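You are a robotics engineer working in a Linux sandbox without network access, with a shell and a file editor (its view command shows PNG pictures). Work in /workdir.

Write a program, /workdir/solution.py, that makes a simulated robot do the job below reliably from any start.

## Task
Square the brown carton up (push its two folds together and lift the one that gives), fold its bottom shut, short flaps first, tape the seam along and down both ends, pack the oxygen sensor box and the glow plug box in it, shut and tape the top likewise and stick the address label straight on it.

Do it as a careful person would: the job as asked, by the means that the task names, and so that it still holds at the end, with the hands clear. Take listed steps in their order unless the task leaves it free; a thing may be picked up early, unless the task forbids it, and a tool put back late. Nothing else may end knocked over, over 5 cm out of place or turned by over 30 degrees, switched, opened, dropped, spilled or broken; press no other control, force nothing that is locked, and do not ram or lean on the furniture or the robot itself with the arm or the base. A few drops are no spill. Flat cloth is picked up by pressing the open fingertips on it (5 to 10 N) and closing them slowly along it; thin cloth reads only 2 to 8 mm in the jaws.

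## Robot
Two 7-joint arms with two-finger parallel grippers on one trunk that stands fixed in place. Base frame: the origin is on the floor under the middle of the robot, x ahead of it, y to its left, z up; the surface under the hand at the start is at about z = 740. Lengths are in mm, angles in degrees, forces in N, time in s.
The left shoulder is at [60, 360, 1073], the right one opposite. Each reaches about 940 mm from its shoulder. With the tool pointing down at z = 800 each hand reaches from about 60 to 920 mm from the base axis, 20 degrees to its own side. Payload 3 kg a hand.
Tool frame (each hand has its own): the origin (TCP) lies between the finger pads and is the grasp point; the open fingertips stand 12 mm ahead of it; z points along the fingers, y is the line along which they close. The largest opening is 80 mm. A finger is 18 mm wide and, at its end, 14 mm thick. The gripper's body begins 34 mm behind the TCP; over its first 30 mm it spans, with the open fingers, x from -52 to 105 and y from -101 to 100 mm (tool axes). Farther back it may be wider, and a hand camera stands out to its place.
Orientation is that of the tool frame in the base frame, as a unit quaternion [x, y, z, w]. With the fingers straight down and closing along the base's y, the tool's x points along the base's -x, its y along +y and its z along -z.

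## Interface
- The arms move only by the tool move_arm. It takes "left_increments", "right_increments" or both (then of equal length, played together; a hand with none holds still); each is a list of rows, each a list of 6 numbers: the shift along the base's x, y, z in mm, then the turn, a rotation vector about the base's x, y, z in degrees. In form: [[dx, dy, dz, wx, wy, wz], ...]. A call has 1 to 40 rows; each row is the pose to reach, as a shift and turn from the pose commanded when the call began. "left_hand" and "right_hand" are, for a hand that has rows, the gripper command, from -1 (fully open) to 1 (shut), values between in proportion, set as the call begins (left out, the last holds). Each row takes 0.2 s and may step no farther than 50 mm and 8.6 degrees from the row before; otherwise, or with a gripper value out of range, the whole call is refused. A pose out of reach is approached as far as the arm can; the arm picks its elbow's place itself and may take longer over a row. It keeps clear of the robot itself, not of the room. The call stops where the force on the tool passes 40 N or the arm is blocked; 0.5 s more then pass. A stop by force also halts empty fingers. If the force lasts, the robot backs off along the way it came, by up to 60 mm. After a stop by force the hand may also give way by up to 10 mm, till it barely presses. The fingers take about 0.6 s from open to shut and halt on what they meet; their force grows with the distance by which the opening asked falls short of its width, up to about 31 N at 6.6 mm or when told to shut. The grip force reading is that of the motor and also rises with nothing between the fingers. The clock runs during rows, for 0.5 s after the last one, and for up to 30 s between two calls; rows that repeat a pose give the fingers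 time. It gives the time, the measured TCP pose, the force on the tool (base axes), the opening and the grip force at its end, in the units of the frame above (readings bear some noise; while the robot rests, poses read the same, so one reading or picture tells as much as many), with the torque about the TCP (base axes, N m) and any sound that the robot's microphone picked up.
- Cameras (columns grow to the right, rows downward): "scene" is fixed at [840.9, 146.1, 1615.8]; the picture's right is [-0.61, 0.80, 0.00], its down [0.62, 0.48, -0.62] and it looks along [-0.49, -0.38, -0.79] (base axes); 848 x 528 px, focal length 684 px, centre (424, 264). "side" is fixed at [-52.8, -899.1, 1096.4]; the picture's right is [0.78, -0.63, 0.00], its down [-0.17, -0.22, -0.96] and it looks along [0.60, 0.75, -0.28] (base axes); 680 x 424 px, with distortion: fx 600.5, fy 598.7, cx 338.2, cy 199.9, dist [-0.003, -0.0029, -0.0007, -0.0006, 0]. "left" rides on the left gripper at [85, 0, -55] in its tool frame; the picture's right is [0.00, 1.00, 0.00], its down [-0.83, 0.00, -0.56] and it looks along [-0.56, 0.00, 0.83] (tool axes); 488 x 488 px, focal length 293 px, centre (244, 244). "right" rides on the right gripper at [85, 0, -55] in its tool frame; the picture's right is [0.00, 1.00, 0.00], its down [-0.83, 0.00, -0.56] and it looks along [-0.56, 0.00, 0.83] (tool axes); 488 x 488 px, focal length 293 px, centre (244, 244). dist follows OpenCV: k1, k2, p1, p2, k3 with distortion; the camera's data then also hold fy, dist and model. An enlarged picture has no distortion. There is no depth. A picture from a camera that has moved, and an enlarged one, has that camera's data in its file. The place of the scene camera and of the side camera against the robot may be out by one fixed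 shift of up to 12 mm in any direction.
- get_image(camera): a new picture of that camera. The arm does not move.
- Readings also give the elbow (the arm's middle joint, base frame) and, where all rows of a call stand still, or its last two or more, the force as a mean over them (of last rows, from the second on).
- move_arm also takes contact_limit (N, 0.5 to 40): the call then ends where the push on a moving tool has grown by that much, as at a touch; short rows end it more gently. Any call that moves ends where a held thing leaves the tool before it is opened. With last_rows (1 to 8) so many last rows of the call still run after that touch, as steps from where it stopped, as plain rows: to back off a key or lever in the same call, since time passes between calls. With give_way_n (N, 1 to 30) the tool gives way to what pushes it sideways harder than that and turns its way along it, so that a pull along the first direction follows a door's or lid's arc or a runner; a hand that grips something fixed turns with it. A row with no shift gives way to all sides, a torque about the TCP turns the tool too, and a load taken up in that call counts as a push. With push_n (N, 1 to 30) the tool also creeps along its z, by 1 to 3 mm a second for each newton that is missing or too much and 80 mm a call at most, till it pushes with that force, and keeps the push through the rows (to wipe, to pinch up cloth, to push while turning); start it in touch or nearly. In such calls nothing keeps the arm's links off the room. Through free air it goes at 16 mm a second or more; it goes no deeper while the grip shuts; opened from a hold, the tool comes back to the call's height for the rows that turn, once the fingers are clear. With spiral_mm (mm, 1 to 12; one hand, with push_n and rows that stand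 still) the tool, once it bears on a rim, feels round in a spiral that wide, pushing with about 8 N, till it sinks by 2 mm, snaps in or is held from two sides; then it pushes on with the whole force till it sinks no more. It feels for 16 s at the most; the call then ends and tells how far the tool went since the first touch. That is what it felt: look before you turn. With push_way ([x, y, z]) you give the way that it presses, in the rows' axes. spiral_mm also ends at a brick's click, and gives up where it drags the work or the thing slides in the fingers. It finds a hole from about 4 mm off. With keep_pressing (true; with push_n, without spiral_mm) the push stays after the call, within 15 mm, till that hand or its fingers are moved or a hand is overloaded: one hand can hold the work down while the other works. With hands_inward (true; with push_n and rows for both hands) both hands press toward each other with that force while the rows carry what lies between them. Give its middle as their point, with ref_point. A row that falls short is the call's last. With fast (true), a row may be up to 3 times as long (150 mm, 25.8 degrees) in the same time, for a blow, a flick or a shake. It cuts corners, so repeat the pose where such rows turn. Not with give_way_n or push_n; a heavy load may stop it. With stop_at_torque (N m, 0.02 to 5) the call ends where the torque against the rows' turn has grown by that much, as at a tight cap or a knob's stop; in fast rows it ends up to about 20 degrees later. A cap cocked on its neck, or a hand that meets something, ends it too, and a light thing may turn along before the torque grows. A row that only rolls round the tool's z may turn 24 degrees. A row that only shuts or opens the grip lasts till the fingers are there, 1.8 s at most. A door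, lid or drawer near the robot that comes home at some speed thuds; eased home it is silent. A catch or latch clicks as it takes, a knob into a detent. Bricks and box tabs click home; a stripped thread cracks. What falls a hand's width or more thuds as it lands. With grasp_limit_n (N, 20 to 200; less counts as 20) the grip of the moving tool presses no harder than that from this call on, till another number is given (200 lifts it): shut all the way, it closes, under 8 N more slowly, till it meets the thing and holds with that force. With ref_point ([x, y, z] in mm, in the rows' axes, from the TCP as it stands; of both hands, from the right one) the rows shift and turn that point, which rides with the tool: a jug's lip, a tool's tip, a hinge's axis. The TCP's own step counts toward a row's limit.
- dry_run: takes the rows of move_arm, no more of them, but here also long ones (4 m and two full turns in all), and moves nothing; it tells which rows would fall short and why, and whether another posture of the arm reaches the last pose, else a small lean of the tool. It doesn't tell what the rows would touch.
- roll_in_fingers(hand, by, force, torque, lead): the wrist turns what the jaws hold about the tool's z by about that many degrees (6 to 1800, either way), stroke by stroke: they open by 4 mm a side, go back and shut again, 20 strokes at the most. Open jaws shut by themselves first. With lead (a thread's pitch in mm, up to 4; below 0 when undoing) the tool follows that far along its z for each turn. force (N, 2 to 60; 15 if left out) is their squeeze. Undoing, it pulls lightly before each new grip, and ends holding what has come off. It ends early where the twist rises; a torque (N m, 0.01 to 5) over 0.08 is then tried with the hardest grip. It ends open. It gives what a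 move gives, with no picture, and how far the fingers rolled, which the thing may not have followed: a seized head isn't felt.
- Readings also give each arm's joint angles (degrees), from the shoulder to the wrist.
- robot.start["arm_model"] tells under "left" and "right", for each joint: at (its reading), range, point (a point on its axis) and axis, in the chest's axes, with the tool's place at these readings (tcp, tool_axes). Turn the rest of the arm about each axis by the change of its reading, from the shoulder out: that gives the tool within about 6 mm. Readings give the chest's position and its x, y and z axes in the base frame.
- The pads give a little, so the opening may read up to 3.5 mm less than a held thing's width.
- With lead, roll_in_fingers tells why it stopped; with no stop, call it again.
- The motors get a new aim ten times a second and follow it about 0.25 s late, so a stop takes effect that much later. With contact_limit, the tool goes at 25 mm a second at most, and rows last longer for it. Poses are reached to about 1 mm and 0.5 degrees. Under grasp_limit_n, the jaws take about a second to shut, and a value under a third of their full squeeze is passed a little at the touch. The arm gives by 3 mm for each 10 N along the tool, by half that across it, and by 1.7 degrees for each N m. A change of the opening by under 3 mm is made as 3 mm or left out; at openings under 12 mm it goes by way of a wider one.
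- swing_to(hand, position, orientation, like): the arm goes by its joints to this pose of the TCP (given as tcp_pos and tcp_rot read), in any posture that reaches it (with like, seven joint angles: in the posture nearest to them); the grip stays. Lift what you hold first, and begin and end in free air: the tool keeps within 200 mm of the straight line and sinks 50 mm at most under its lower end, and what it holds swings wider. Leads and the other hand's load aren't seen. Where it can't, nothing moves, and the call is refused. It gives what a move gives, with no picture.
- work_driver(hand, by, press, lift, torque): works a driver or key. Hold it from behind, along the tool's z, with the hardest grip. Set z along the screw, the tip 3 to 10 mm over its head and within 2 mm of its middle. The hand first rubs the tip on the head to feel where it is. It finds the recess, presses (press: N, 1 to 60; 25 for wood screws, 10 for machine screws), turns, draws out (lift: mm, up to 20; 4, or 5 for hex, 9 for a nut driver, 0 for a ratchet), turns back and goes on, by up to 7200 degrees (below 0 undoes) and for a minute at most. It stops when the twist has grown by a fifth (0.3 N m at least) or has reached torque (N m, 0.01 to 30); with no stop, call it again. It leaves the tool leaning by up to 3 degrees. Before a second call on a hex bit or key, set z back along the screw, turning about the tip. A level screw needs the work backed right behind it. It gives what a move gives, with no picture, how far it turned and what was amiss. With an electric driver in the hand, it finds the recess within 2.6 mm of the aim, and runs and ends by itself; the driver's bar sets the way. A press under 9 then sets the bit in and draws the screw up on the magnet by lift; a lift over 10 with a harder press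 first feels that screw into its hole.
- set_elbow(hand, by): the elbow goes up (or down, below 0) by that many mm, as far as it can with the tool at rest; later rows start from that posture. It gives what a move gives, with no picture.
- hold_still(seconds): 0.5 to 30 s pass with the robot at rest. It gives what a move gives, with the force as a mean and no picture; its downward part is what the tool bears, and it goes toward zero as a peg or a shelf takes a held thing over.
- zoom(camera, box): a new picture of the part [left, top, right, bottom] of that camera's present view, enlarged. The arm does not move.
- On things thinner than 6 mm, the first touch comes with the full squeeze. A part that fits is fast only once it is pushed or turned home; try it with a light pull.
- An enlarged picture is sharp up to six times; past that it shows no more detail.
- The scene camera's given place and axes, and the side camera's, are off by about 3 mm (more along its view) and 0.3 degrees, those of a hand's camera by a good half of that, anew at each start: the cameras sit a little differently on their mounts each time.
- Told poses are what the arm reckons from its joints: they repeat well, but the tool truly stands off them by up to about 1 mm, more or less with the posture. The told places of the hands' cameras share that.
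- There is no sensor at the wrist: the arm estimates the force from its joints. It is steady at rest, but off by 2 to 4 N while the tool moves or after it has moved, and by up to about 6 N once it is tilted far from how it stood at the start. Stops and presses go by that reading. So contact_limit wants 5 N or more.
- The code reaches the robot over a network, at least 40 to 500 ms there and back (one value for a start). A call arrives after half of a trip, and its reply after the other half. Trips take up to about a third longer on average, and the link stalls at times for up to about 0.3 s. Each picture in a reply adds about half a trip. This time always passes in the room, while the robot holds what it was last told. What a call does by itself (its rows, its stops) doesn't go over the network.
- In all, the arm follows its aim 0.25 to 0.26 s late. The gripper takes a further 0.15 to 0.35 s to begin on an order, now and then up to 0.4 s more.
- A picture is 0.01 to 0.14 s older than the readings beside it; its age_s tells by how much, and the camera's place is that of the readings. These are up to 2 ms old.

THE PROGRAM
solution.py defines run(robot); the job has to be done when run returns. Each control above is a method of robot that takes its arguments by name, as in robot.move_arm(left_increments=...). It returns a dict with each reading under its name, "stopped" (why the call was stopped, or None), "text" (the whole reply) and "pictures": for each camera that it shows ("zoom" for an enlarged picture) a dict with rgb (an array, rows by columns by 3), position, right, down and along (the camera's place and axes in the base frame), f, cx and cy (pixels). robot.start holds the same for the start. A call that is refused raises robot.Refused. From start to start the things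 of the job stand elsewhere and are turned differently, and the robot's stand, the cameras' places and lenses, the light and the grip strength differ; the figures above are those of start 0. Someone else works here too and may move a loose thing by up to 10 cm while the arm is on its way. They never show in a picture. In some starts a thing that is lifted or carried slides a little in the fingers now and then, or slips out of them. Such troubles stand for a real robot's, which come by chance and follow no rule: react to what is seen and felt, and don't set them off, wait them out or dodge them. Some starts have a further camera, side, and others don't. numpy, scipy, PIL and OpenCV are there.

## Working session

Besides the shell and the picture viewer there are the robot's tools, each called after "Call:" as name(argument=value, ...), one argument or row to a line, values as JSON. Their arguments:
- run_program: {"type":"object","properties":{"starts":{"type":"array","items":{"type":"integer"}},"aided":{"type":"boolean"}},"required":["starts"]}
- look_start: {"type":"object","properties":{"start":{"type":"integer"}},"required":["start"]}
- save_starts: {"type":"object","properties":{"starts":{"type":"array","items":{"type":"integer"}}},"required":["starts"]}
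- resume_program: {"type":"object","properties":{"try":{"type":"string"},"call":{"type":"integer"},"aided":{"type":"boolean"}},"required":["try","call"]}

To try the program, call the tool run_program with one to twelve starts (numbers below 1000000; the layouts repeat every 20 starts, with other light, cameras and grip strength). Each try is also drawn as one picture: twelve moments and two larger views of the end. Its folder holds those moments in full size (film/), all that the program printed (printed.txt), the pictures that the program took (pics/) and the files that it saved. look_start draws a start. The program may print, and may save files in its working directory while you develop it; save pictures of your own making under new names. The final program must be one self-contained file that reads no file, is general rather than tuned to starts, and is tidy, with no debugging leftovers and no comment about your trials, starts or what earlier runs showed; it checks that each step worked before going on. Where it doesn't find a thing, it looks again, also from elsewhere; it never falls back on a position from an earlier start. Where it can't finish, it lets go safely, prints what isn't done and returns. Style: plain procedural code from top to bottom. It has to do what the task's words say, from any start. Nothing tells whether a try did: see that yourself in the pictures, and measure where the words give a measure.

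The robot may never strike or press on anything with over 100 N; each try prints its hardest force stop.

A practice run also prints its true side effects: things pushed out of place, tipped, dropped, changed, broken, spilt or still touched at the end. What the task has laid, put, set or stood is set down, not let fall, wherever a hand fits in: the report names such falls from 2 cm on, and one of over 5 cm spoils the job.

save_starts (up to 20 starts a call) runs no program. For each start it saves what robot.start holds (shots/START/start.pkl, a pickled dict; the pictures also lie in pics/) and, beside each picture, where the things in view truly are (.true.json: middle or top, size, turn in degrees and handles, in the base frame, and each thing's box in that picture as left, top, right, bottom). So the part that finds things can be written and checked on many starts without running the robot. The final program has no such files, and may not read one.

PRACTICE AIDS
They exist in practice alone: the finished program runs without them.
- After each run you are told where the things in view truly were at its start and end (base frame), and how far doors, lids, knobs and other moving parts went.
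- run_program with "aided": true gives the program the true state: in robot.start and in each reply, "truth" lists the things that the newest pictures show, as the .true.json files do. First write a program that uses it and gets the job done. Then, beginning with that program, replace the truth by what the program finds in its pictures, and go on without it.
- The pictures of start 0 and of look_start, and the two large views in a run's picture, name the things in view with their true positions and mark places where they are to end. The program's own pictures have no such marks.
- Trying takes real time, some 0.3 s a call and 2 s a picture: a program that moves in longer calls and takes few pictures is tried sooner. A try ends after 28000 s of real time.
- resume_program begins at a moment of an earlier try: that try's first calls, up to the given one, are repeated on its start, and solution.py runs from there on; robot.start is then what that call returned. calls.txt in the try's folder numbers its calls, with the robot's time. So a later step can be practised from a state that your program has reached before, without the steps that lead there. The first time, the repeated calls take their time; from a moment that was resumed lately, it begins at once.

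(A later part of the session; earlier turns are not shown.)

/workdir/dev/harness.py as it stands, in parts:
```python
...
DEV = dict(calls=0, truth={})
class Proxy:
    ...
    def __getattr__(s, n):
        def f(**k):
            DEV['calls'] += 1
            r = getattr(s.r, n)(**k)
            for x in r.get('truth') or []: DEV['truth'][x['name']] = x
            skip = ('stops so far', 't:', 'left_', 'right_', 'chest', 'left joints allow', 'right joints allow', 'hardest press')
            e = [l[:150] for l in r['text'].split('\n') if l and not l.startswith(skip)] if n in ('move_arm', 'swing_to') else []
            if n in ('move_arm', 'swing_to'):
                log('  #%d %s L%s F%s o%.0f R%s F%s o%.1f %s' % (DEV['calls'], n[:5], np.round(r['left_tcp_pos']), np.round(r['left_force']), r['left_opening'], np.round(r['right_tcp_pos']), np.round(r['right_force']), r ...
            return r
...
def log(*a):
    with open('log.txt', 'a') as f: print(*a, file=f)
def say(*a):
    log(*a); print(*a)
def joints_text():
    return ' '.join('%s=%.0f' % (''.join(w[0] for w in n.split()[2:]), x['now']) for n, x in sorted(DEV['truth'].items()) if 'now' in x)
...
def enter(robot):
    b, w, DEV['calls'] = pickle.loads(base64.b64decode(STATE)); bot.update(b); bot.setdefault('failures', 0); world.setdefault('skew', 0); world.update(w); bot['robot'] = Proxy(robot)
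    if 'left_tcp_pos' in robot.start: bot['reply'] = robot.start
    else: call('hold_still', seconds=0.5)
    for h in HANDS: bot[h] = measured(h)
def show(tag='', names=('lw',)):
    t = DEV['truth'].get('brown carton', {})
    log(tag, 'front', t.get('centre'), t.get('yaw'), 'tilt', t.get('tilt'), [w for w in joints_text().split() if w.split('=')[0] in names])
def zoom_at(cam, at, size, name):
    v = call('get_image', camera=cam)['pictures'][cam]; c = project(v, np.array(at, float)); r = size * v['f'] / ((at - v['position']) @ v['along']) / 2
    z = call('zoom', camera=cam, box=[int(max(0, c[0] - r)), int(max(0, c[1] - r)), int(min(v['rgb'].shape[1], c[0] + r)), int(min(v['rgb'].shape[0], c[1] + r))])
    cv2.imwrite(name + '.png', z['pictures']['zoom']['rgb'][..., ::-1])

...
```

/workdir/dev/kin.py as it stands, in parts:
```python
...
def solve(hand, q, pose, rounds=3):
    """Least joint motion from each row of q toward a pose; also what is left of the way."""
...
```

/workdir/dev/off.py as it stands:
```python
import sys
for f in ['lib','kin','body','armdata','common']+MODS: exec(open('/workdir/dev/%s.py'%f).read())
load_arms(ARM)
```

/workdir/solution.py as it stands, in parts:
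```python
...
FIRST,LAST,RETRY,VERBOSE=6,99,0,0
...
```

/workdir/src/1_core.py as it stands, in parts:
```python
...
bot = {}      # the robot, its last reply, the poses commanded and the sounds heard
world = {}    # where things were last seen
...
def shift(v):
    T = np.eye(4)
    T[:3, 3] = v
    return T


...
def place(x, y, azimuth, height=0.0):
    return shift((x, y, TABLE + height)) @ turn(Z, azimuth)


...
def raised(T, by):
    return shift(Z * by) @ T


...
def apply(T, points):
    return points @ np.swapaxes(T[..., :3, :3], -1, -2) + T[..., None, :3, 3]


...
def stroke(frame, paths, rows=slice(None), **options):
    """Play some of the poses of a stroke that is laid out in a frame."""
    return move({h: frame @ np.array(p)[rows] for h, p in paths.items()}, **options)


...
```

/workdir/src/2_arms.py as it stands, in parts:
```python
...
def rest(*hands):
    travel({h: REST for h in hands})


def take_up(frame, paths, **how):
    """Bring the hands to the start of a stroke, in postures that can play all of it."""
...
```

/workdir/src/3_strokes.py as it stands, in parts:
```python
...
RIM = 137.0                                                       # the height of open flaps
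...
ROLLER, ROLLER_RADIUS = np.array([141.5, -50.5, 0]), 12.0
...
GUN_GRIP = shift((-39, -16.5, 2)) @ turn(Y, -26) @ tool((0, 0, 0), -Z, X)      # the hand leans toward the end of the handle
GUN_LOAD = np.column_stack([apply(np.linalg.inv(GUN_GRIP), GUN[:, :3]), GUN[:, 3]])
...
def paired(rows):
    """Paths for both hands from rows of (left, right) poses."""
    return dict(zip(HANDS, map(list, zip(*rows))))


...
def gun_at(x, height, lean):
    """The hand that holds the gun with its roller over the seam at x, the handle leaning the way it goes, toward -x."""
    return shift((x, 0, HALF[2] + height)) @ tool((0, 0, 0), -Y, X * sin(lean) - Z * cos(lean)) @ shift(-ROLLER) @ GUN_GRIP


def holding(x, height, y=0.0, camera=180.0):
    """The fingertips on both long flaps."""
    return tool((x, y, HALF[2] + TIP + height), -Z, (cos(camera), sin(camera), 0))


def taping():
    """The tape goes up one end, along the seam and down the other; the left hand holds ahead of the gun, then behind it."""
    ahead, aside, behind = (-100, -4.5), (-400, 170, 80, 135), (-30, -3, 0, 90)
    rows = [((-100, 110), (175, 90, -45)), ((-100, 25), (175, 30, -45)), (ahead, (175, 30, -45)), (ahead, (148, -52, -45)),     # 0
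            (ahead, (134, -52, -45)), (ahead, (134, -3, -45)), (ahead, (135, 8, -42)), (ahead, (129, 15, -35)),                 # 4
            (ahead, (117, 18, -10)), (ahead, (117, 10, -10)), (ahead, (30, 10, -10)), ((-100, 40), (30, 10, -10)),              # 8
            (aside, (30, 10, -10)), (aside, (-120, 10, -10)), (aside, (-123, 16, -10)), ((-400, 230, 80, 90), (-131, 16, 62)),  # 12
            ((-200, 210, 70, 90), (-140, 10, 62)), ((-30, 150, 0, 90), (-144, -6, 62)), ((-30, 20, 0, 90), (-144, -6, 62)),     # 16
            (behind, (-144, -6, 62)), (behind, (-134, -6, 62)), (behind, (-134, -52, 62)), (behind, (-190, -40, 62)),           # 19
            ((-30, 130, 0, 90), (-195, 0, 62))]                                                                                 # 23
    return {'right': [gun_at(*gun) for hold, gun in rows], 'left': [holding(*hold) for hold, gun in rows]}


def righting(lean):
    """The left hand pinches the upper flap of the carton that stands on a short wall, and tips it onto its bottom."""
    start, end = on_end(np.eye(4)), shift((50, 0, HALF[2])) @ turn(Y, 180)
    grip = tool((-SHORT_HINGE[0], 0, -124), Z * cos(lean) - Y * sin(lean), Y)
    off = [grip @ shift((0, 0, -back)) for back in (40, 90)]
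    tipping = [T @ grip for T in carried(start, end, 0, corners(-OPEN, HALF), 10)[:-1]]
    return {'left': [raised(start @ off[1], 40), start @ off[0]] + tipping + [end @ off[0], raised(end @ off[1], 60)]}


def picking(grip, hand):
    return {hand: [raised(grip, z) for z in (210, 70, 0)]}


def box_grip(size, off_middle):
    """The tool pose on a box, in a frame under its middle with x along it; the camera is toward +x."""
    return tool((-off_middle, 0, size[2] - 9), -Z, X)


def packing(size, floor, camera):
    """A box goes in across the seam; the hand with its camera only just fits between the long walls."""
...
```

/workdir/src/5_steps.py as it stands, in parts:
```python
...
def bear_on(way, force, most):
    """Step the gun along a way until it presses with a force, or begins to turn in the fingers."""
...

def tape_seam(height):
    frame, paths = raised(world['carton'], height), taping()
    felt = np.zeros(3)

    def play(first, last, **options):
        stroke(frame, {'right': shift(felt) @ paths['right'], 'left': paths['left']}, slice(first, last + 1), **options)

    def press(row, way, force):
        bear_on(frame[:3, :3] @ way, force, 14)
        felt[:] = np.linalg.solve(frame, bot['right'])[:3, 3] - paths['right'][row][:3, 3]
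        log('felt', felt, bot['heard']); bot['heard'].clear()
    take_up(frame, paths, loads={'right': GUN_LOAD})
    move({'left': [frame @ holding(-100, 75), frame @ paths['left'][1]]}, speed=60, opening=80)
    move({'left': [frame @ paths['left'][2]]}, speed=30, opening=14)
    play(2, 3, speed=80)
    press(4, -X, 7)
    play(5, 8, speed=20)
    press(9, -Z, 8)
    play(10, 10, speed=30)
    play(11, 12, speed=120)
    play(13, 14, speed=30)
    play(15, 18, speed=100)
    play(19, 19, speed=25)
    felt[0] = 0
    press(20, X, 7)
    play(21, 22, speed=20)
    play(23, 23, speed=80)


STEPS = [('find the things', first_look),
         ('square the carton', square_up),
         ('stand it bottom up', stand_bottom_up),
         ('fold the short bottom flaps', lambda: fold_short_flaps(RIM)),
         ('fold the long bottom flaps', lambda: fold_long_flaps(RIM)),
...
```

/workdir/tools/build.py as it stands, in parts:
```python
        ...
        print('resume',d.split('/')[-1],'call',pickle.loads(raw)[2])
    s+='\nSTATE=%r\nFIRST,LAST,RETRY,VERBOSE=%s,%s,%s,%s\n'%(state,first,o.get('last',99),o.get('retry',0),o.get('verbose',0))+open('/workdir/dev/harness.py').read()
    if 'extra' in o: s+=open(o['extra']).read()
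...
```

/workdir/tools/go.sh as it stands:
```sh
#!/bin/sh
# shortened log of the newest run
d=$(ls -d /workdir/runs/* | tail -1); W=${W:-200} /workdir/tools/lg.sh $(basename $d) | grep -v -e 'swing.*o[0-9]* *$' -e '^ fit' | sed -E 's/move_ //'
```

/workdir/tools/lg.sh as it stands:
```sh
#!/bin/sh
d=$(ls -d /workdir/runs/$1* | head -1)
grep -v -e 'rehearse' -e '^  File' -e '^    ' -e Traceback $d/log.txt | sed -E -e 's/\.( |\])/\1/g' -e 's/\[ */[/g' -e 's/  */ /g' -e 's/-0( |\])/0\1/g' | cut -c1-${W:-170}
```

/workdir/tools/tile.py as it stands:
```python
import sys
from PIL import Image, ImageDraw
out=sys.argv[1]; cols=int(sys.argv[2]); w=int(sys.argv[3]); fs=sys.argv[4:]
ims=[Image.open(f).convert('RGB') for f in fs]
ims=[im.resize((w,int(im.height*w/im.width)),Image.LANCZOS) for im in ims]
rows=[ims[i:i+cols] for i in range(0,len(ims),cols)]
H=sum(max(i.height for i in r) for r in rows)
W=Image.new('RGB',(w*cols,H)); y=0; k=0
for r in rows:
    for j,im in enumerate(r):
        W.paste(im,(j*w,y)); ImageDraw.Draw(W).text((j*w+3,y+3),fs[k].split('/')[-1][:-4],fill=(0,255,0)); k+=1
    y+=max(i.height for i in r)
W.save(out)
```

Call:
resume_program(
  try="066_start5",
  call=162,
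  aided=true,
)

```text
start 5: the program ran to its end; ended at 453 s after 48 calls; force stops 0; side effects: order carton back bottom is still touched; order carton front bottom is still touched; order gun is still touched; picture: runs/067_start5/film.png
truly, at the start (base frame, mm): brown carton middle [447.0, -182.0, 742.0], turned -97.0 degrees; oxygen sensor box middle [285.0, 34.0, 760.0], turned 179.0 degrees; brown carton inside top [402.0, -176.0, 828.0], turned -97.0 degrees; glow plug box middle [319.0, 108.0, 757.0], turned -166.0 degrees; address label middle [485.0, 40.0, 815.0], turned -90.0 degrees; label feeder middle [511.0, 40.0, 777.0], turned -90.0 degrees; brown carton back top flap middle [519.0, -362.0, 752.0], turned to 0.0 degrees (shut 90.0, open 0.0); brown carton back wall middle [425.0, -350.0, 752.0], turned to 178.0 degrees (shut 90.0, open 0.0); brown carton right top flap middle [510.0, -396.0, 745.0], turned to -0.0 degrees (shut 90.0, open 0.0); brown carton right wall middle [421.0, -385.0, 745.0], turned to 2.0 degrees (shut 90.0, open 0.0); brown carton back bottom flap middle [332.0, -338.0, 752.0], turned to 0.0 degrees (shut 90.0, open 0.0); leaflet middle [769.0, -300.0, 873.0], turned -90.0 degrees; brown carton front top flap middle [540.0, -193.0, 742.0], turned to 0.0 degrees (shut 90.0, open 0.0); brown carton right bottom flap middle [332.0, -374.0, 745.0], turned to -0.0 degrees (shut 90.0, open 0.0); brown carton left top flap middle [540.0, -158.0, 749.0], turned to 0.0 degrees (shut 90.0, open 0.0); brown carton left wall middle [451.0, -147.0, 749.0], turned to 2.0 degrees (shut 90.0, open 0.0)
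truly, at the end (base frame, mm): brown carton middle [598.0, -178.0, 876.0], turned 130.0 degrees; oxygen sensor box middle [285.0, 34.0, 760.0], turned 179.0 degrees; brown carton inside top [531.0, -233.0, 921.0], turned 130.0 degrees; glow plug box middle [319.0, 108.0, 757.0], turned -166.0 degrees; address label middle [485.0, 40.0, 815.0], turned -90.0 degrees; brown carton right bottom flap middle [478.0, -171.0, 923.0], turned to 90.6 degrees (shut 90.0, open 0.0); brown carton back bottom flap middle [494.0, -257.0, 927.0], turned to 90.3 degrees (shut 90.0, open 0.0); brown carton front bottom flap middle [564.0, -205.0, 927.0], turned to 90.3 degrees (shut 90.0, open 0.0); red tape gun middle [384.0, -46.0, 1032.0], turned -51.0 degrees; brown carton right wall middle [452.0, -137.0, 876.0], turned to 88.2 degrees (shut 90.0, open 0.0); brown carton back wall middle [461.0, -284.0, 876.0], turned to 91.8 degrees (shut 90.0, open 0.0); brown carton left bottom flap middle [580.0, -291.0, 922.0], turned to 91.7 degrees (shut 90.0, open 0.0); brown carton left wall middle [607.0, -325.0, 876.0], turned to 88.2 degrees (shut 90.0, open 0.0); brown carton right top flap middle [452.0, -137.0, 787.0], turned to -0.0 degrees (shut 90.0, open 0.0); brown carton back top flap middle [461.0, -284.0, 783.0], turned to 1.4 degrees (shut 90.0, open 0.0); brown carton front top flap middle [598.0, -178.0, 783.0], turned to 0.1 degrees (shut 90.0, open 0.0)
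truly, parts that move: brown carton back top flap turns from 90 (shut) to 0 (open) degrees: 0 at the start, 0 to 3.6 on the way, 1.4 at the end; brown carton back wall turns from 90 (shut) to 0 (open) degrees: 178 at the start, 91.8 to 178 on the way, 91.8 at the end; brown carton right top flap turns from 90 (shut) to 0 (open) degrees: -0 at the start, -0 to -0 on the way, -0 at the end; brown carton right wall turns from 90 (shut) to 0 (open) degrees: 2 at the start, 2 to 88.2 on the way, 88.2 at the end; brown carton back bottom flap turns from 90 (shut) to 0 (open) degrees: 0 at the start, 0 to 90.3 on the way, 90.3 at the end; brown carton front top flap turns from 90 (shut) to 0 (open) degrees: 0 at the start, -0.2 to 2 on the way, 0.1 at the end; brown carton right bottom flap turns from 90 (shut) to 0 (open) degrees: -0 at the start, -0 to 90.7 on the way, 90.6 at the end; brown carton left top flap turns from 90 (shut) to 0 (open) degrees: 0 at the start, 0 to 0.4 on the way, 0.4 at the end
FAILED 6 tape the bottom Trouble('the roller does not meet the carton')
```

```bash
cd /workdir; tools/go.sh | cut -c1-190
```

```text
STEP 6 tape the bottom call 162 t 371.4
 #163 swing L[470 66 1295] F[-2 -2 -1] o80 R[715 -490 1122] F[0 -2 -5] o22.1 [-0.2 -0.2 0 ] 
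 #164 swing L[460 -149 1051] F[-1 0 2] o80 R[715 -491 1123] F[0 -2 -3] o22.1 [-0.2 -0.1 -0.1] 
 #165 L[460 -148 1052] F[-2 -1 2] o80 R[715 -490 1123] F[1 -1 -4] o22.1 [-0.2 -0.1 0 ] 
 #166 L[461 -149 970] F[-2 -3 8] o80 R[715 -491 1123] F[0 -2 -4] o22.1 [-0.2 -0.1 0 ] 
 #167 L[461 -149 941] F[2 1 9] o15 R[715 -491 1123] F[0 -3 -6] o22.1 [-0.1 -0.2 0 ] 
 #168 L[461 -149 941] F[1 0 9] o15 R[699 -469 981] F[1 -2 -5] o22.1 [-0.3 -0.3 0.2] 
 #169 L[461 -149 941] F[1 0 9] o15 R[697 -467 981] F[0 -2 -4] o22.1 [-0.2 -0.2 0 ] 
 #170 L[461 -149 941] F[1 0 8] o15 R[696 -465 982] F[0 -3 -5] o22.1 [-0.1 -0.3 0.1] 
 #171 L[461 -149 941] F[1 0 9] o15 R[695 -464 981] F[0 -3 -5] o22.1 [0 -0.2 0.1] 
 #172 L[461 -149 941] F[1 1 9] o15 R[694 -462 982] F[0 -2 -5] o22.1 [-0.1 -0.2 -0.2] 
 #173 L[461 -149 941] F[1 0 8] o15 R[692 -461 982] F[0 -1 -5] o22.1 [-0.2 -0.2 -0.1] 
 #174 L[461 -149 941] F[1 1 9] o15 R[691 -459 981] F[-1 -1 -4] o22.1 [-0.3 -0.1 -0.1] 
 #175 L[461 -149 941] F[1 0 9] o15 R[690 -457 981] F[0 -2 -4] o22.1 [-0.2 -0.2 0 ] 
 #176 L[461 -149 941] F[1 1 9] o15 R[689 -457 982] F[1 -3 -5] o22.1 ['heard: rip'] [-0.2 -0.4 -0.1] 
 #177 L[461 -148 941] F[0 2 10] o15 R[688 -456 981] F[3 -6 -5] o22.1 [-0.3 -0.4 0.1] 
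 #178 L[460 -148 941] F[0 2 10] o15 R[688 -455 982] F[2 -5 -4] o22.1 [-0.5 -0.4 -0.2] 
 #179 L[460 -148 941] F[-2 4 10] o15 R[687 -454 982] F[2 -6 -4] o22.1 [-0.5 -0.4 -0.2] 
 #180 L[460 -148 941] F[-2 4 10] o15 R[686 -454 983] F[4 -8 -4] o22.1 [-0.6 -0.5 -0.1] 
 #181 L[460 -148 941] F[-2 4 10] o15 R[685 -453 982] F[4 -7 -4] o22.1 [-0.7 -0.5 -0.2] 
 #182 L[460 -148 941] F[-2 4 10] o15 R[685 -453 983] F[5 -8 -4] o22.1 [-0.7 -0.4 -0.2] 
felt [-12 0 0] ['rip']
 #183 L[460 -148 941] F[-1 3 10] o14 R[652 -406 1089] F[0 0 -4] o22.1 ['heard: rip, rip'] [-0.2 -0.1 -0.1] 
 #184 L[460 -148 941] F[-1 3 10] o14 R[620 -366 1120] F[-1 -2 -4] o22.1 [-0.3 0 -0.2] 
 #185 L[460 -148 941] F[-1 3 9] o14 R[621 -365 1116] F[1 -2 -3] o22.1 [-0.3 0.1 -0.1] 
 #186 L[460 -148 941] F[-1 3 10] o14 R[621 -365 1115] F[0 -2 -3] o22.1 [-0.3 0.1 -0.1] 
 #187 L[460 -148 941] F[-1 3 10] o14 R[621 -365 1113] F[-2 -2 -4] o22.1 [-0.3 0 -0.2] 
 #188 L[460 -148 941] F[-1 2 9] o14 R[620 -366 1112] F[0 -2 1] o22.1 ['heard: rip'] [-0.1 0.1 -0.2] 
 #189 L[460 -148 941] F[0 2 9] o14 R[620 -366 1112] F[0 -2 6] o22.1 [0 0.2 -0.1] 
felt [-12 0 -3] ['rip', 'rip', 'rip']
 #190 L[460 -148 941] F[0 2 9] o14 R[568 -297 1111] F[1 -2 7] o22.1 ['heard: rip, rip, rip'] [0 0.3 -0.1] 
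 #191 L[344 139 1112] F[0 -3 0] o14 R[568 -297 1111] F[1 -3 5] o22.1 [0.1 0.1 0.1] 
 #192 L[344 139 1111] F[0 -2 0] o14 R[477 -174 1114] F[-1 -1 -3] o22.1 ['heard: rip, rip, rip'] [-0.4 0 0.1] 
 #193 L[493 -168 1104] F[0 0 0] o14 R[339 9 1038] F[-1 -2 -3] o22.1 [-0.1 0.2 -0.2] 
 #194 L[503 -204 962] F[-1 -2 1] o14 R[338 9 1035] F[0 1 -1] o22.1 [0 0.4 -0.3] gap34 
 #195 L[503 -204 941] F[-1 -1 5] o14 R[338 9 1035] F[0 1 -1] o22.1 [0 0.4 -0.3] gap35 
 #196 L[503 -204 941] F[-1 -1 5] o14 R[340 7 1036] F[0 0 -4] o22.1 [0 0.2 -0.1] gap32 
 #197 L[503 -204 941] F[-1 -2 5] o14 R[341 5 1036] F[0 0 -4] o22.1 [0 0.2 -0.2] gap30 
 #198 L[503 -204 941] F[-1 -2 5] o14 R[342 4 1036] F[0 0 -6] o22.1 [0.1 0 -0.3] gap29 
 #199 L[503 -204 941] F[-1 -1 5] o14 R[344 2 1036] F[-2 -2 -4] o22.1 [0 0.1 -0.2] gap26 
 #200 L[503 -204 941] F[-1 -1 5] o14 R[345 0 1036] F[-2 0 -4] o22.1 [0 0 -0.2] gap23 
 #201 L[503 -204 941] F[-1 -1 5] o14 R[346 -1 1035] F[-3 0 -2] o22.1 [0 0.2 -0.2] gap23 
 #202 L[503 -204 941] F[0 -1 5] o14 R[348 -3 1036] F[-1 0 -2] o22.1 [0 0.1 -0.3] gap20 
 #203 L[503 -204 941] F[-1 -1 5] o14 R[348 -4 1036] F[-2 0 -4] o22.1 [-0.1 -0.1 -0.3] gap18 
 #204 L[503 -204 941] F[-1 -1 5] o14 R[350 -6 1035] F[-1 0 -5] o22.1 [-0.1 0 -0.3] gap15 
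 #205 L[503 -204 941] F[-1 -1 5] o14 R[351 -8 1036] F[-1 -1 -4] o22.1 [-0.1 0.1 -0.2] gap14 
 #206 L[503 -204 941] F[0 -1 5] o14 R[353 -10 1036] F[0 0 -2] o22.1 [-0.2 0.4 -0.3] gap11 
 #207 L[503 -204 941] F[0 -1 5] o14 R[353 -10 1036] F[0 0 -3] o22.1 [-0.1 0.2 -0.2] gap10 
 #208 L[503 -204 941] F[0 -1 5] o14 R[354 -13 1035] F[0 1 -4] o22.1 [-0.2 0.2 -0.4] gap8 
 #209 L[503 -204 941] F[0 -1 5] o14 R[356 -14 1036] F[-2 0 -3] o22.1 [-0.1 0.2 -0.3] gap6 
 #210 L[503 -204 941] F[0 -2 4] o14 R[357 -14 1035] F[-3 3 -2] o22.1 [0.1 0.6 -0.4] gap5 
FAILED 6 tape the bottom Trouble('the roller does not meet the carton')
<run_path>.Trouble: the roller does not meet the carton
```

```bash
cd /workdir; ls runs/067_start5/film | head -20; python3 - <<'E'
exec(open('/workdir/tools/off.py').read())
f=place(520.1,-228.5,-53,RIM)
T=f@gun_at(-113,-9,62); print('tcp',T[:3,3],'gun centre',(T@np.linalg.inv(GUN_GRIP))[:3,3],'roller',apply(T@np.linalg.inv(GUN_GRIP),ROLLER[None]))
E
python3 tools/tile.py out/t.png 2 700 $(ls runs/067_start5/film/*.png | tail -4)
```

```text
00_323s.png
01_341s.png
02_341s.png
03_360s.png
04_380s.png
05_380s.png
06_407s.png
07_407s.png
08_428s.png
09_452s.png
10_452s.png
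11_453s.png
tcp [ 364.2  -24.9 1035.1] gun centre [ 391.2  -57.4 1031.3] roller [[ 452.1 -138.3  920.3]]
```

View /workdir/out/t.png

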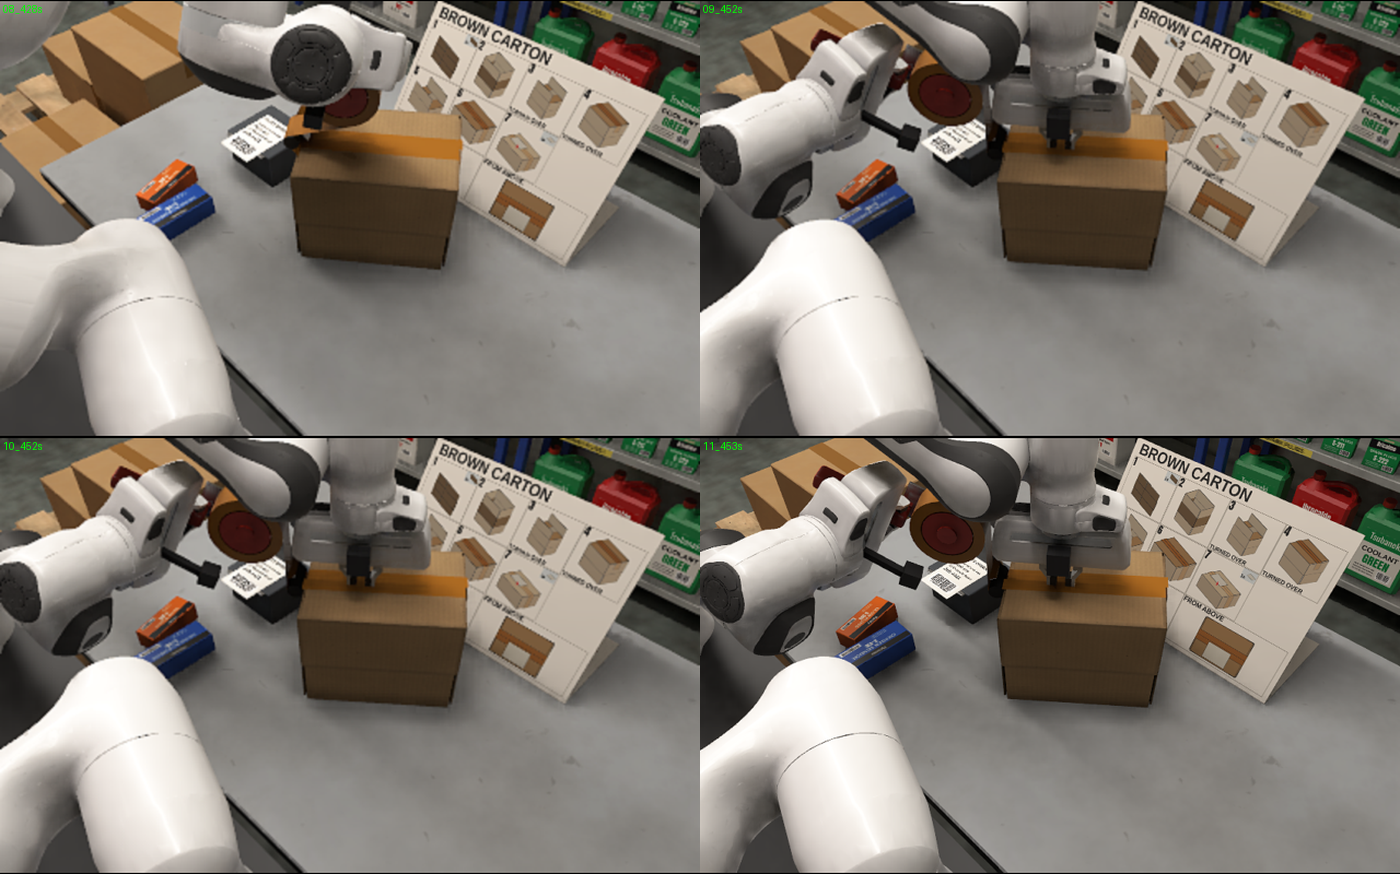

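```bash
cd /workdir; python3 - <<'E'
s=open('src/5_steps.py').read()
s=s.replace('''    press(9, -Z, 8)
''','''    felt[0] = 0
    press(9, -Z, 8)
''').replace('''    play(19, 19, speed=25)
    felt[0] = 0
''','''    play(19, 19, speed=25)
''').replace("        felt[:] = np.linalg.solve(frame, bot['right'])[:3, 3] - paths['right'][row][:3, 3]\n","        felt[:] = way * ((np.linalg.solve(frame, bot['right'])[:3, 3] - paths['right'][row][:3, 3]) @ way)\n").replace("    felt[0] = 0\n","")
open('src/5_steps.py','w').write(s)
s=open('src/3_strokes.py').read()
s=s.replace("(-30, -3, 0, 90)","(-30, -4.5, 0, 90)")
open('src/3_strokes.py','w').write(s)
s=open('dev/harness.py').read()
s=s.replace('''            r = getattr(s.r, n)(**k)
''','''            r = getattr(s.r, n)(**k)
            DEV['fresh'] = [x['name'] for x in r.get('truth') or []]
''')
s=s.replace('''    t = DEV['truth'].get('brown carton', {})
    text = '%s %s t%s ' % (np.array(t.get('centre', [])), t.get('yaw'), t.get('tilt')) + ' '.join(w for w in joints_text().split() if w[:2] not in ('bw', 'rw') and abs(float(w.split('=')[1])) > 1)''','''    name = 'brown carton inside' if VERBOSE == 2 else 'brown carton'
    t = DEV['truth'].get(name, {})
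    text = '%s %s t%s ' % (np.array(t.get('centre', t.get('top', []))), t.get('yaw'), t.get('tilt')) + ' '.join(w for w in joints_text().split() if w[:2] not in ('bw', 'rw') and abs(float(w.split('=')[1])) > 1.9)
    if name not in DEV['fresh']: text = '?' + text''')
open('dev/harness.py','w').write(s)
E
cat tools/build.py | head -30; python3 tools/build.py from=066:6 verbose=2
```

```text
"""build.py [from=RUN:STEP] [last=N] [retry=1] [verbose=1] [extra=file] | final"""
import sys,glob,base64,pickle,ast
o=dict(a.split('=') for a in sys.argv[1:] if '=' in a)
s=''.join(open(f).read() for f in sorted(glob.glob('/workdir/src/[0-9]*.py')))
if 'final' not in sys.argv:
    state,first='',0
    if 'from' in o:
        r,first=o['from'].split(':'); d=glob.glob('/workdir/runs/%s_*'%r)[0]
        raw=open('%s/state%s.pkl'%(d,first),'rb').read(); state=base64.b64encode(raw).decode()
        print('resume',d.split('/')[-1],'call',pickle.loads(raw)[2])
    s+='\nSTATE=%r\nFIRST,LAST,RETRY,VERBOSE=%s,%s,%s,%s\n'%(state,first,o.get('last',99),o.get('retry',0),o.get('verbose',0))+open('/workdir/dev/harness.py').read()
    if 'extra' in o: s+=open(o['extra']).read()
ast.parse(s); open('/workdir/solution.py','w').write(s)
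resume 066_start5 call 162
```

Call:
resume_program(
  try="066_start5",
  call=162,
  aided=true,
)

```text
start 5: the program ran to its end; ended at 458 s after 47 calls; force stops 0; side effects: order gun is still touched; picture: runs/068_start5/film.png
truly, at the start (base frame, mm): brown carton middle [447.0, -182.0, 742.0], turned -97.0 degrees; oxygen sensor box middle [285.0, 34.0, 760.0], turned 179.0 degrees; brown carton inside top [402.0, -176.0, 828.0], turned -97.0 degrees; glow plug box middle [319.0, 108.0, 757.0], turned -166.0 degrees; address label middle [485.0, 40.0, 815.0], turned -90.0 degrees; label feeder middle [511.0, 40.0, 777.0], turned -90.0 degrees; brown carton back top flap middle [519.0, -362.0, 752.0], turned to 0.0 degrees (shut 90.0, open 0.0); brown carton back wall middle [425.0, -350.0, 752.0], turned to 178.0 degrees (shut 90.0, open 0.0); brown carton right top flap middle [510.0, -396.0, 745.0], turned to -0.0 degrees (shut 90.0, open 0.0); brown carton right wall middle [421.0, -385.0, 745.0], turned to 2.0 degrees (shut 90.0, open 0.0); brown carton back bottom flap middle [332.0, -338.0, 752.0], turned to 0.0 degrees (shut 90.0, open 0.0); leaflet middle [769.0, -300.0, 873.0], turned -90.0 degrees; brown carton front top flap middle [540.0, -193.0, 742.0], turned to 0.0 degrees (shut 90.0, open 0.0); brown carton right bottom flap middle [332.0, -374.0, 745.0], turned to -0.0 degrees (shut 90.0, open 0.0); brown carton left top flap middle [540.0, -158.0, 749.0], turned to 0.0 degrees (shut 90.0, open 0.0); brown carton left wall middle [451.0, -147.0, 749.0], turned to 2.0 degrees (shut 90.0, open 0.0)
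truly, at the end (base frame, mm): brown carton middle [601.0, -201.0, 876.0], turned 127.0 degrees; oxygen sensor box middle [285.0, 34.0, 760.0], turned 179.0 degrees; brown carton inside top [532.0, -254.0, 921.0], turned 127.0 degrees; glow plug box middle [319.0, 108.0, 757.0], turned -166.0 degrees; address label middle [485.0, 40.0, 815.0], turned -90.0 degrees; red tape gun middle [350.0, -5.0, 1043.0], turned -54.0 degrees; brown carton right bottom flap middle [481.0, -189.0, 923.0], turned to 90.7 degrees (shut 90.0, open 0.0); brown carton front bottom flap middle [567.0, -227.0, 927.0], turned to 90.3 degrees (shut 90.0, open 0.0); brown carton back bottom flap middle [494.0, -275.0, 927.0], turned to 90.3 degrees (shut 90.0, open 0.0); brown carton left bottom flap middle [579.0, -313.0, 922.0], turned to 91.9 degrees (shut 90.0, open 0.0); brown carton right wall middle [457.0, -154.0, 876.0], turned to 87.7 degrees (shut 90.0, open 0.0); brown carton back wall middle [459.0, -301.0, 876.0], turned to 92.3 degrees (shut 90.0, open 0.0); brown carton left wall middle [604.0, -348.0, 876.0], turned to 87.7 degrees (shut 90.0, open 0.0); brown carton right top flap middle [457.0, -154.0, 787.0], turned to -0.0 degrees (shut 90.0, open 0.0); brown carton front top flap middle [601.0, -202.0, 783.0], turned to 0.8 degrees (shut 90.0, open 0.0); brown carton back top flap middle [460.0, -300.0, 783.0], turned to 1.3 degrees (shut 90.0, open 0.0)
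truly, parts that move: brown carton back top flap turns from 90 (shut) to 0 (open) degrees: 0 at the start, 0 to 2.5 on the way, 1.3 at the end; brown carton back wall turns from 90 (shut) to 0 (open) degrees: 178 at the start, 92.3 to 178 on the way, 92.3 at the end; brown carton right top flap turns from 90 (shut) to 0 (open) degrees: -0 at the start, -0 to -0 on the way, -0 at the end; brown carton right wall turns from 90 (shut) to 0 (open) degrees: 2 at the start, 2 to 87.7 on the way, 87.7 at the end; brown carton back bottom flap turns from 90 (shut) to 0 (open) degrees: 0 at the start, 0 to 90.3 on the way, 90.3 at the end; brown carton front top flap turns from 90 (shut) to 0 (open) degrees: 0 at the start, 0 to 0.9 on the way, 0.8 at the end; brown carton right bottom flap turns from 90 (shut) to 0 (open) degrees: -0 at the start, -0 to 90.7 on the way, 90.7 at the end; brown carton left top flap turns from 90 (shut) to 0 (open) degrees: 0 at the start, 0 to 0 on the way, 0 at the end
DONE to 6 call 209
```

```bash
cd /workdir; W=260 tools/go.sh | sed -E 's/ o[0-9.]+ / /g; s/lbf=9. //; s/rbf=9.//' | awk 'NR<8 || /\|/ || /felt/ || NR>20' | cut -c1-200
```

```text
STEP 6 tape the bottom call 162 t 371.4
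 #163 swing L[470 66 1295] F[-2 -2 -1] R[715 -490 1122] F[0 -2 -5] [-0.2 -0.2 0 ] | [520 -231 921] 128.0 tNone bbf=39 fbf=32 lw=88 
 #164 swing L[460 -149 1051] F[-1 0 2] R[715 -491 1123] F[0 -2 -3] [-0.2 -0.1 -0.1] 
 #165 L[460 -148 1052] F[-2 -1 2] R[715 -490 1123] F[0 -1 -4] [-0.2 -0.1 0 ] 
 #166 L[461 -149 970] F[-1 -2 9] R[715 -490 1123] F[0 -2 -4] [-0.1 -0.2 0 ] | [520 -231 921] 128.0 tNone bbf=60 btf=2 fbf=57 lw=88 
 #167 L[461 -148 942] F[1 -1 10] R[715 -491 1123] F[0 -2 -5] [-0.1 -0.2 0 ] | [518 -232 921] 128.0 tNone bbf=90 btf=2 fbf=90 lw=88 
 #168 L[461 -149 941] F[1 -1 9] R[699 -469 981] F[0 -3 -5] [-0.2 -0.1 0.1] 
 #179 L[460 -148 941] F[-1 1 10] R[686 -454 982] F[4 -6 -4] [-0.8 -0.4 0.1] | [517 -232 921] 128.0 tNone bbf=90 btf=2 fbf=90 lw=88 
 #180 L[460 -148 941] F[-1 1 10] R[686 -453 983] F[4 -8 -6] [-0.6 -0.6 0.1] | [517 -231 921] 128.0 tNone bbf=90 btf=2 fbf=90 lw=88 
felt [-11 0 0] []
 #182 L[460 -148 941] F[-1 1 11] R[652 -407 1089] F[0 -2 -3] ['heard: rip, rip'] [-0.2 0.1 0 ] | [517 -232 921] 128.0 tNone bbf=90 btf=2 fbf=90 lw=88 
 #183 L[460 -148 941] F[-1 1 10] R[622 -366 1120] F[0 -2 -3] [-0.2 -0.1 -0.1] 
 #184 L[460 -148 941] F[-1 0 10] R[622 -366 1116] F[0 0 -3] [-0.4 -0.1 -0.2] 
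 #185 L[460 -148 941] F[-1 1 10] R[622 -366 1114] F[1 -1 -3] [-0.3 0 -0.1] 
 #186 L[460 -148 941] F[-1 1 10] R[621 -366 1113] F[1 -1 -2] [-0.4 0.1 0 ] 
 #187 L[460 -148 941] F[-1 0 10] R[621 -367 1112] F[-1 -2 2] ['heard: rip'] [-0.1 0.2 -0.1] 
 #188 L[460 -148 941] F[-1 0 9] R[621 -367 1111] F[-1 -2 6] [-0.1 0.3 -0.2] 
felt [0 0 -3] ['rip', 'rip', 'rip']
 #189 L[460 -148 941] F[0 0 9] R[576 -306 1111] F[0 -4 6] ['heard: rip, rip'] [0.3 0.3 0 ] 
 #190 L[343 140 1112] F[-1 -1 1] R[576 -306 1111] F[0 -2 3] [0.2 0.2 -0.1] 
 #191 L[343 140 1112] F[-1 -1 2] R[484 -184 1114] F[1 -1 -6] ['heard: rip, rip, rip, rip'] [-0.1 0 -0.1] 
 #192 L[492 -168 1104] F[-2 1 0] R[346 0 1039] F[-1 -1 -4] [-0.1 0 -0.1] | [532 -253 921] 127.0 tNone bbf=90 btf=2 fbf=90 lw=88 
 #193 L[503 -204 962] F[-1 -1 0] R[346 0 1036] F[0 -1 -3] [-0.1 0.2 0 ] gap20 | [532 -253 921] 127.0 tNone bbf=90 fbf=90 lw=88 
 #194 L[503 -204 941] F[-1 2 6] R[346 0 1036] F[1 -1 -3] [-0.1 0.2 0 ] gap22 
 #195 L[503 -204 941] F[-2 2 6] R[347 -3 1035] F[1 -1 -3] [-0.1 0.2 0 ] gap21 
 #196 L[503 -204 941] F[-1 2 6] R[349 -4 1036] F[0 0 -4] [-0.1 0.2 -0.2] gap18 
 #197 L[503 -204 941] F[-1 2 5] R[350 -6 1036] F[0 -1 -3] [-0.1 0.3 -0.1] gap15 
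 #198 L[503 -204 941] F[-1 2 6] R[351 -7 1036] F[0 -1 -3] [0 0.3 -0.1] gap13 
 #199 L[503 -204 941] F[-1 2 5] R[352 -9 1036] F[-1 -2 -4] [0.1 0.1 -0.1] gap12 
 #200 L[503 -204 941] F[-1 2 6] R[354 -11 1036] F[-2 -1 -5] [0 0.1 -0.2] gap9 
 #201 L[503 -204 941] F[-1 2 6] R[354 -13 1035] F[-2 0 -5] [0.1 0 -0.1] gap7 
 #202 L[503 -204 941] F[-1 2 6] R[356 -14 1035] F[-2 -1 -3] [0 0.1 -0.1] gap5 
 #203 L[503 -204 941] F[-1 2 6] R[357 -16 1036] F[0 -1 -3] [0 0.1 0 ] gap4 
 #204 L[503 -204 941] F[-1 2 6] R[358 -17 1035] F[-1 -1 -4] [0 0 0] gap2 
 #205 L[503 -204 941] F[0 0 5] R[360 -18 1035] F[-2 -1 -4] [0 0.1 0.2] gap1 
 #206 L[503 -204 941] F[2 -2 5] R[359 -19 1035] F[-3 4 -4] [0 0.2 0 ] gap2 | [532 -254 921] 127.0 tNone bbf=90 fbf=90 lw=88 
 #207 L[504 -205 941] F[3 -3 5] R[360 -19 1035] F[-4 4 -4] [0 0.2 0 ] gap2 
felt [16 0 0] ['rip', 'rip', 'rip', 'rip', 'rip', 'rip']
 #208 L[504 -204 941] F[0 0 5] R[328 24 1005] F[0 1 -5] [-0.1 0.3 -0.3] 
 #209 L[502 -204 1072] F[-1 -1 -1] R[324 27 1045] F[-1 -1 -4] [0 0.2 -0.2] 
DONE to 6 call 209
```

```bash
cd /workdir; python3 - <<'E'
s=open('src/3_strokes.py').read()
a=s.index("def taping("); b=s.index("def righting(")
new='''def taping():
    """The legs of laying the tape up one end, along the seam and down the other, as (left hand's keys, gun's keys).

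    The left hand holds the carton ahead of the gun, makes way for it and then holds behind it."""
    return {'start': ([(-100, 110)], [(175, 90, -45)]),
            'astride': ([(-100, 25)], []),
            'hold': ([(-100, -4.5)], []),
            'to wall': ([], [(175, 30, -45), (146, -52, -45)]),
            'on wall': ([], [(133, -52, -45)]),
            'up': ([], [(133, -3, -45), (134, 8, -42), (129, 15, -32), (123, 17, -21), (117, 17, -10)]),
            'on top': ([], [(117, 10, -10)]),
            'first half': ([], [(30, 10, -10)]),
            'make way': ([(-100, 40), (-400, 170, 80, 135), (-400, 230, 80, 90)], []),
            'second half': ([], [(-120, 10, -10)]),
            'lean over': ([], [(-123, 17, -10), (-126, 18, 8), (-129, 18, 26), (-132, 17, 44), (-138, 13, 62), (-146, -6, 62)]),
            'come back': ([(-200, 210, 70, 90), (-20, 150, 0, 90), (-20, 20, 0, 90)], []),
            'hold again': ([(-20, -4.5, 0, 90)], []),
            'on far wall': ([], [(-133, -6, 62)]),
            'down': ([], [(-133, -52, 62)]),
            'cut': ([], [(-195, -40, 62)]),
            'leave': ([(-20, 130, 0, 90)], [(-195, 0, 62)])}


def taping_paths():
    rows = [[None, None]]
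    for holds, guns in taping().values():
        for hold, gun in itertools.zip_longest(holds, guns):
            rows.append([holding(*hold) if hold else rows[-1][0], gun_at(*gun) if gun else rows[-1][1]])
    return dict(reversed(paired(rows[1:]).items()))


'''
s=s[:a]+new+s[b:]
open('src/3_strokes.py','w').write(s)
s=open('src/5_steps.py').read()
a=s.index("def tape_seam("); b=s.index("STEPS = [")
new='''def tape_seam(height):
    frame, legs, felt = raised(world['carton'], height), taping(), np.zeros(3)

    def play(name, speed, **options):
        holds, guns = legs[name]
        paths = {'left': [holding(*key) for key in holds], 'right': [shift(felt) @ gun_at(*key) for key in guns]}
        bot['heard'].clear()
        stroke(frame, {h: path for h, path in paths.items() if path}, speed=speed, **options)

    def press(name, way, force):
        bear_on(frame[:3, :3] @ way, force, 16)
        felt[:] = way * ((np.linalg.solve(frame, bot['right']) - gun_at(*legs[name][1][0]))[:3, 3] @ way)
        log('felt', felt)
    take_up(frame, taping_paths(), loads={'right': GUN_LOAD})
    play('astride', 60, opening=80)
    play('hold', 30, opening=14)
    play('to wall', 80)
    press('on wall', -X, 7)
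    play('up', 20)
    press('on top', -Z, 8)
    play('first half', 30)
    play('make way', 120)
    play('second half', 30)
    play('lean over', 60)
    play('come back', 100)
    play('hold again', 25)
    press('on far wall', X, 7)
    play('down', 20)
    play('cut', 30)
    play('leave', 80)


'''
s=s[:a]+new+s[b:]
open('src/5_steps.py','w').write(s)
E
cat > dev/x1.py <<'E'
def run(robot):
    enter(robot)
    try:
        tape_seam(RIM)
        b = {k: v for k, v in bot.items() if k != 'robot'}; b['reply'] = {k: v for k, v in b['reply'].items() if k not in ('pictures', 'truth')}
        pickle.dump((b, world, DEV['calls']), open('state7.pkl', 'wb'))
        f = raised(world['carton'], RIM)
        zoom_at('scene', (f @ [-124, 0, 30, 1])[:3], 300, 'a')
        rest('left')
        zoom_at('scene', (f @ [-124, 0, 30, 1])[:3], 300, 'b')
        zoom_at('side', (f @ [124, 0, 30, 1])[:3], 300, 'c')
    except Exception as e:
        say('FAILED', repr(e)); log(traceback.format_exc())
E
python3 tools/build.py from=066:6 verbose=2 extra=dev/x1.py
```

```text
resume 066_start5 call 162
```

Call:
resume_program(
  try="066_start5",
  call=162,
  aided=true,
)

```text
start 5: the program ran to its end; ended at 375 s after 1 calls; force stops 0; side effects: none; picture: runs/069_start5/film.png
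truly, at the start (base frame, mm): brown carton middle [447.0, -182.0, 742.0], turned -97.0 degrees; oxygen sensor box middle [285.0, 34.0, 760.0], turned 179.0 degrees; brown carton inside top [402.0, -176.0, 828.0], turned -97.0 degrees; glow plug box middle [319.0, 108.0, 757.0], turned -166.0 degrees; address label middle [485.0, 40.0, 815.0], turned -90.0 degrees; label feeder middle [511.0, 40.0, 777.0], turned -90.0 degrees; brown carton back top flap middle [519.0, -362.0, 752.0], turned to 0.0 degrees (shut 90.0, open 0.0); brown carton back wall middle [425.0, -350.0, 752.0], turned to 178.0 degrees (shut 90.0, open 0.0); brown carton right top flap middle [510.0, -396.0, 745.0], turned to -0.0 degrees (shut 90.0, open 0.0); brown carton right wall middle [421.0, -385.0, 745.0], turned to 2.0 degrees (shut 90.0, open 0.0); brown carton back bottom flap middle [332.0, -338.0, 752.0], turned to 0.0 degrees (shut 90.0, open 0.0); leaflet middle [769.0, -300.0, 873.0], turned -90.0 degrees; brown carton front top flap middle [540.0, -193.0, 742.0], turned to 0.0 degrees (shut 90.0, open 0.0); brown carton right bottom flap middle [332.0, -374.0, 745.0], turned to -0.0 degrees (shut 90.0, open 0.0); brown carton left top flap middle [540.0, -158.0, 749.0], turned to 0.0 degrees (shut 90.0, open 0.0); brown carton left wall middle [451.0, -147.0, 749.0], turned to 2.0 degrees (shut 90.0, open 0.0)
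truly, at the end (base frame, mm): brown carton middle [589.0, -179.0, 876.0], turned 128.0 degrees; oxygen sensor box middle [285.0, 34.0, 760.0], turned 179.0 degrees; brown carton inside top [520.0, -231.0, 921.0], turned 128.0 degrees; glow plug box middle [319.0, 108.0, 757.0], turned -166.0 degrees; address label middle [485.0, 40.0, 815.0], turned -90.0 degrees; red tape gun middle [636.0, -708.0, 791.0], turned 119.0 degrees; brown carton left wall middle [592.0, -326.0, 876.0], turned to 87.7 degrees (shut 90.0, open 0.0); brown carton left bottom flap middle [567.0, -290.0, 922.0], turned to 92.0 degrees (shut 90.0, open 0.0); brown carton back bottom flap middle [468.0, -263.0, 961.0], turned to 38.6 degrees (shut 90.0, open 0.0); brown carton left top flap middle [592.0, -326.0, 787.0], turned to 0.0 degrees (shut 90.0, open 0.0); brown carton back wall middle [447.0, -279.0, 876.0], turned to 92.3 degrees (shut 90.0, open 0.0); brown carton front bottom flap middle [571.0, -192.0, 964.0], turned to 31.6 degrees (shut 90.0, open 0.0); leaflet middle [769.0, -300.0, 873.0], turned -90.0 degrees; brown carton back top flap middle [448.0, -279.0, 783.0], turned to 1.3 degrees (shut 90.0, open 0.0); brown carton right bottom flap middle [469.0, -167.0, 923.0], turned to 90.7 degrees (shut 90.0, open 0.0)
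truly, parts that move: brown carton back top flap turns from 90 (shut) to 0 (open) degrees: 0 at the start, 0 to 1.3 on the way, 1.3 at the end; brown carton back wall turns from 90 (shut) to 0 (open) degrees: 178 at the start, 92.3 to 178 on the way, 92.3 at the end; brown carton right top flap turns from 90 (shut) to 0 (open) degrees: -0 at the start, -0 to -0 on the way, -0 at the end; brown carton right wall turns from 90 (shut) to 0 (open) degrees: 2 at the start, 2 to 2 on the way, 2 at the end; brown carton back bottom flap turns from 90 (shut) to 0 (open) degrees: 0 at the start, 0 to 38.6 on the way, 38.6 at the end; brown carton front top flap turns from 90 (shut) to 0 (open) degrees: 0 at the start, 0 to 0 on the way, 0 at the end; brown carton right bottom flap turns from 90 (shut) to 0 (open) degrees: -0 at the start, -0 to 90.7 on the way, 90.7 at the end; brown carton left top flap turns from 90 (shut) to 0 (open) degrees: 0 at the start, 0 to 0 on the way, 0 at the end
FAILED Trouble('stopped (right hand): the held thing left the tool; the commanded pose is now the measured one')
```

```bash
cd /workdir; tools/go.sh | head -3; tail -3 runs/069_start5/calls.txt | cut -c1-400; grep -h -A1 '^16[23]' runs/068_start5/calls.txt | cut -c1-400; ls runs/069_start5/film; python3 tools/tile.py out/t.png 2 700 $(ls runs/069_start5/film/*.png | tail -2)
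```

```text
 #163 swing L[471 66 1295] F[-1 -1 -2] o80 R[582 -594 1054] F[2 -1 0] o0.0 ['heard: thud', 'stopped (right hand): the held thing left the tool; the commanded pose is now the measured one'] [-0.2 0.2 0
FAILED Trouble('stopped (right hand): the held thing left the tool; the commanded pose is now the measured one')
<run_path>.Trouble: stopped (right hand): the held thing left the tool; the commanded pose is now the measured one
161 371.1 s get_image
162 371.4 s zoom
163 375.2 s swing_to
162 371.4 s zoom
163 376.6 s swing_to
164 379.0 s swing_to
00_371s.png
01_371s.png
02_371s.png
03_371s.png
04_371s.png
05_371s.png
06_375s.png
07_375s.png
08_375s.png
09_375s.png
10_375s.png
11_375s.png
```

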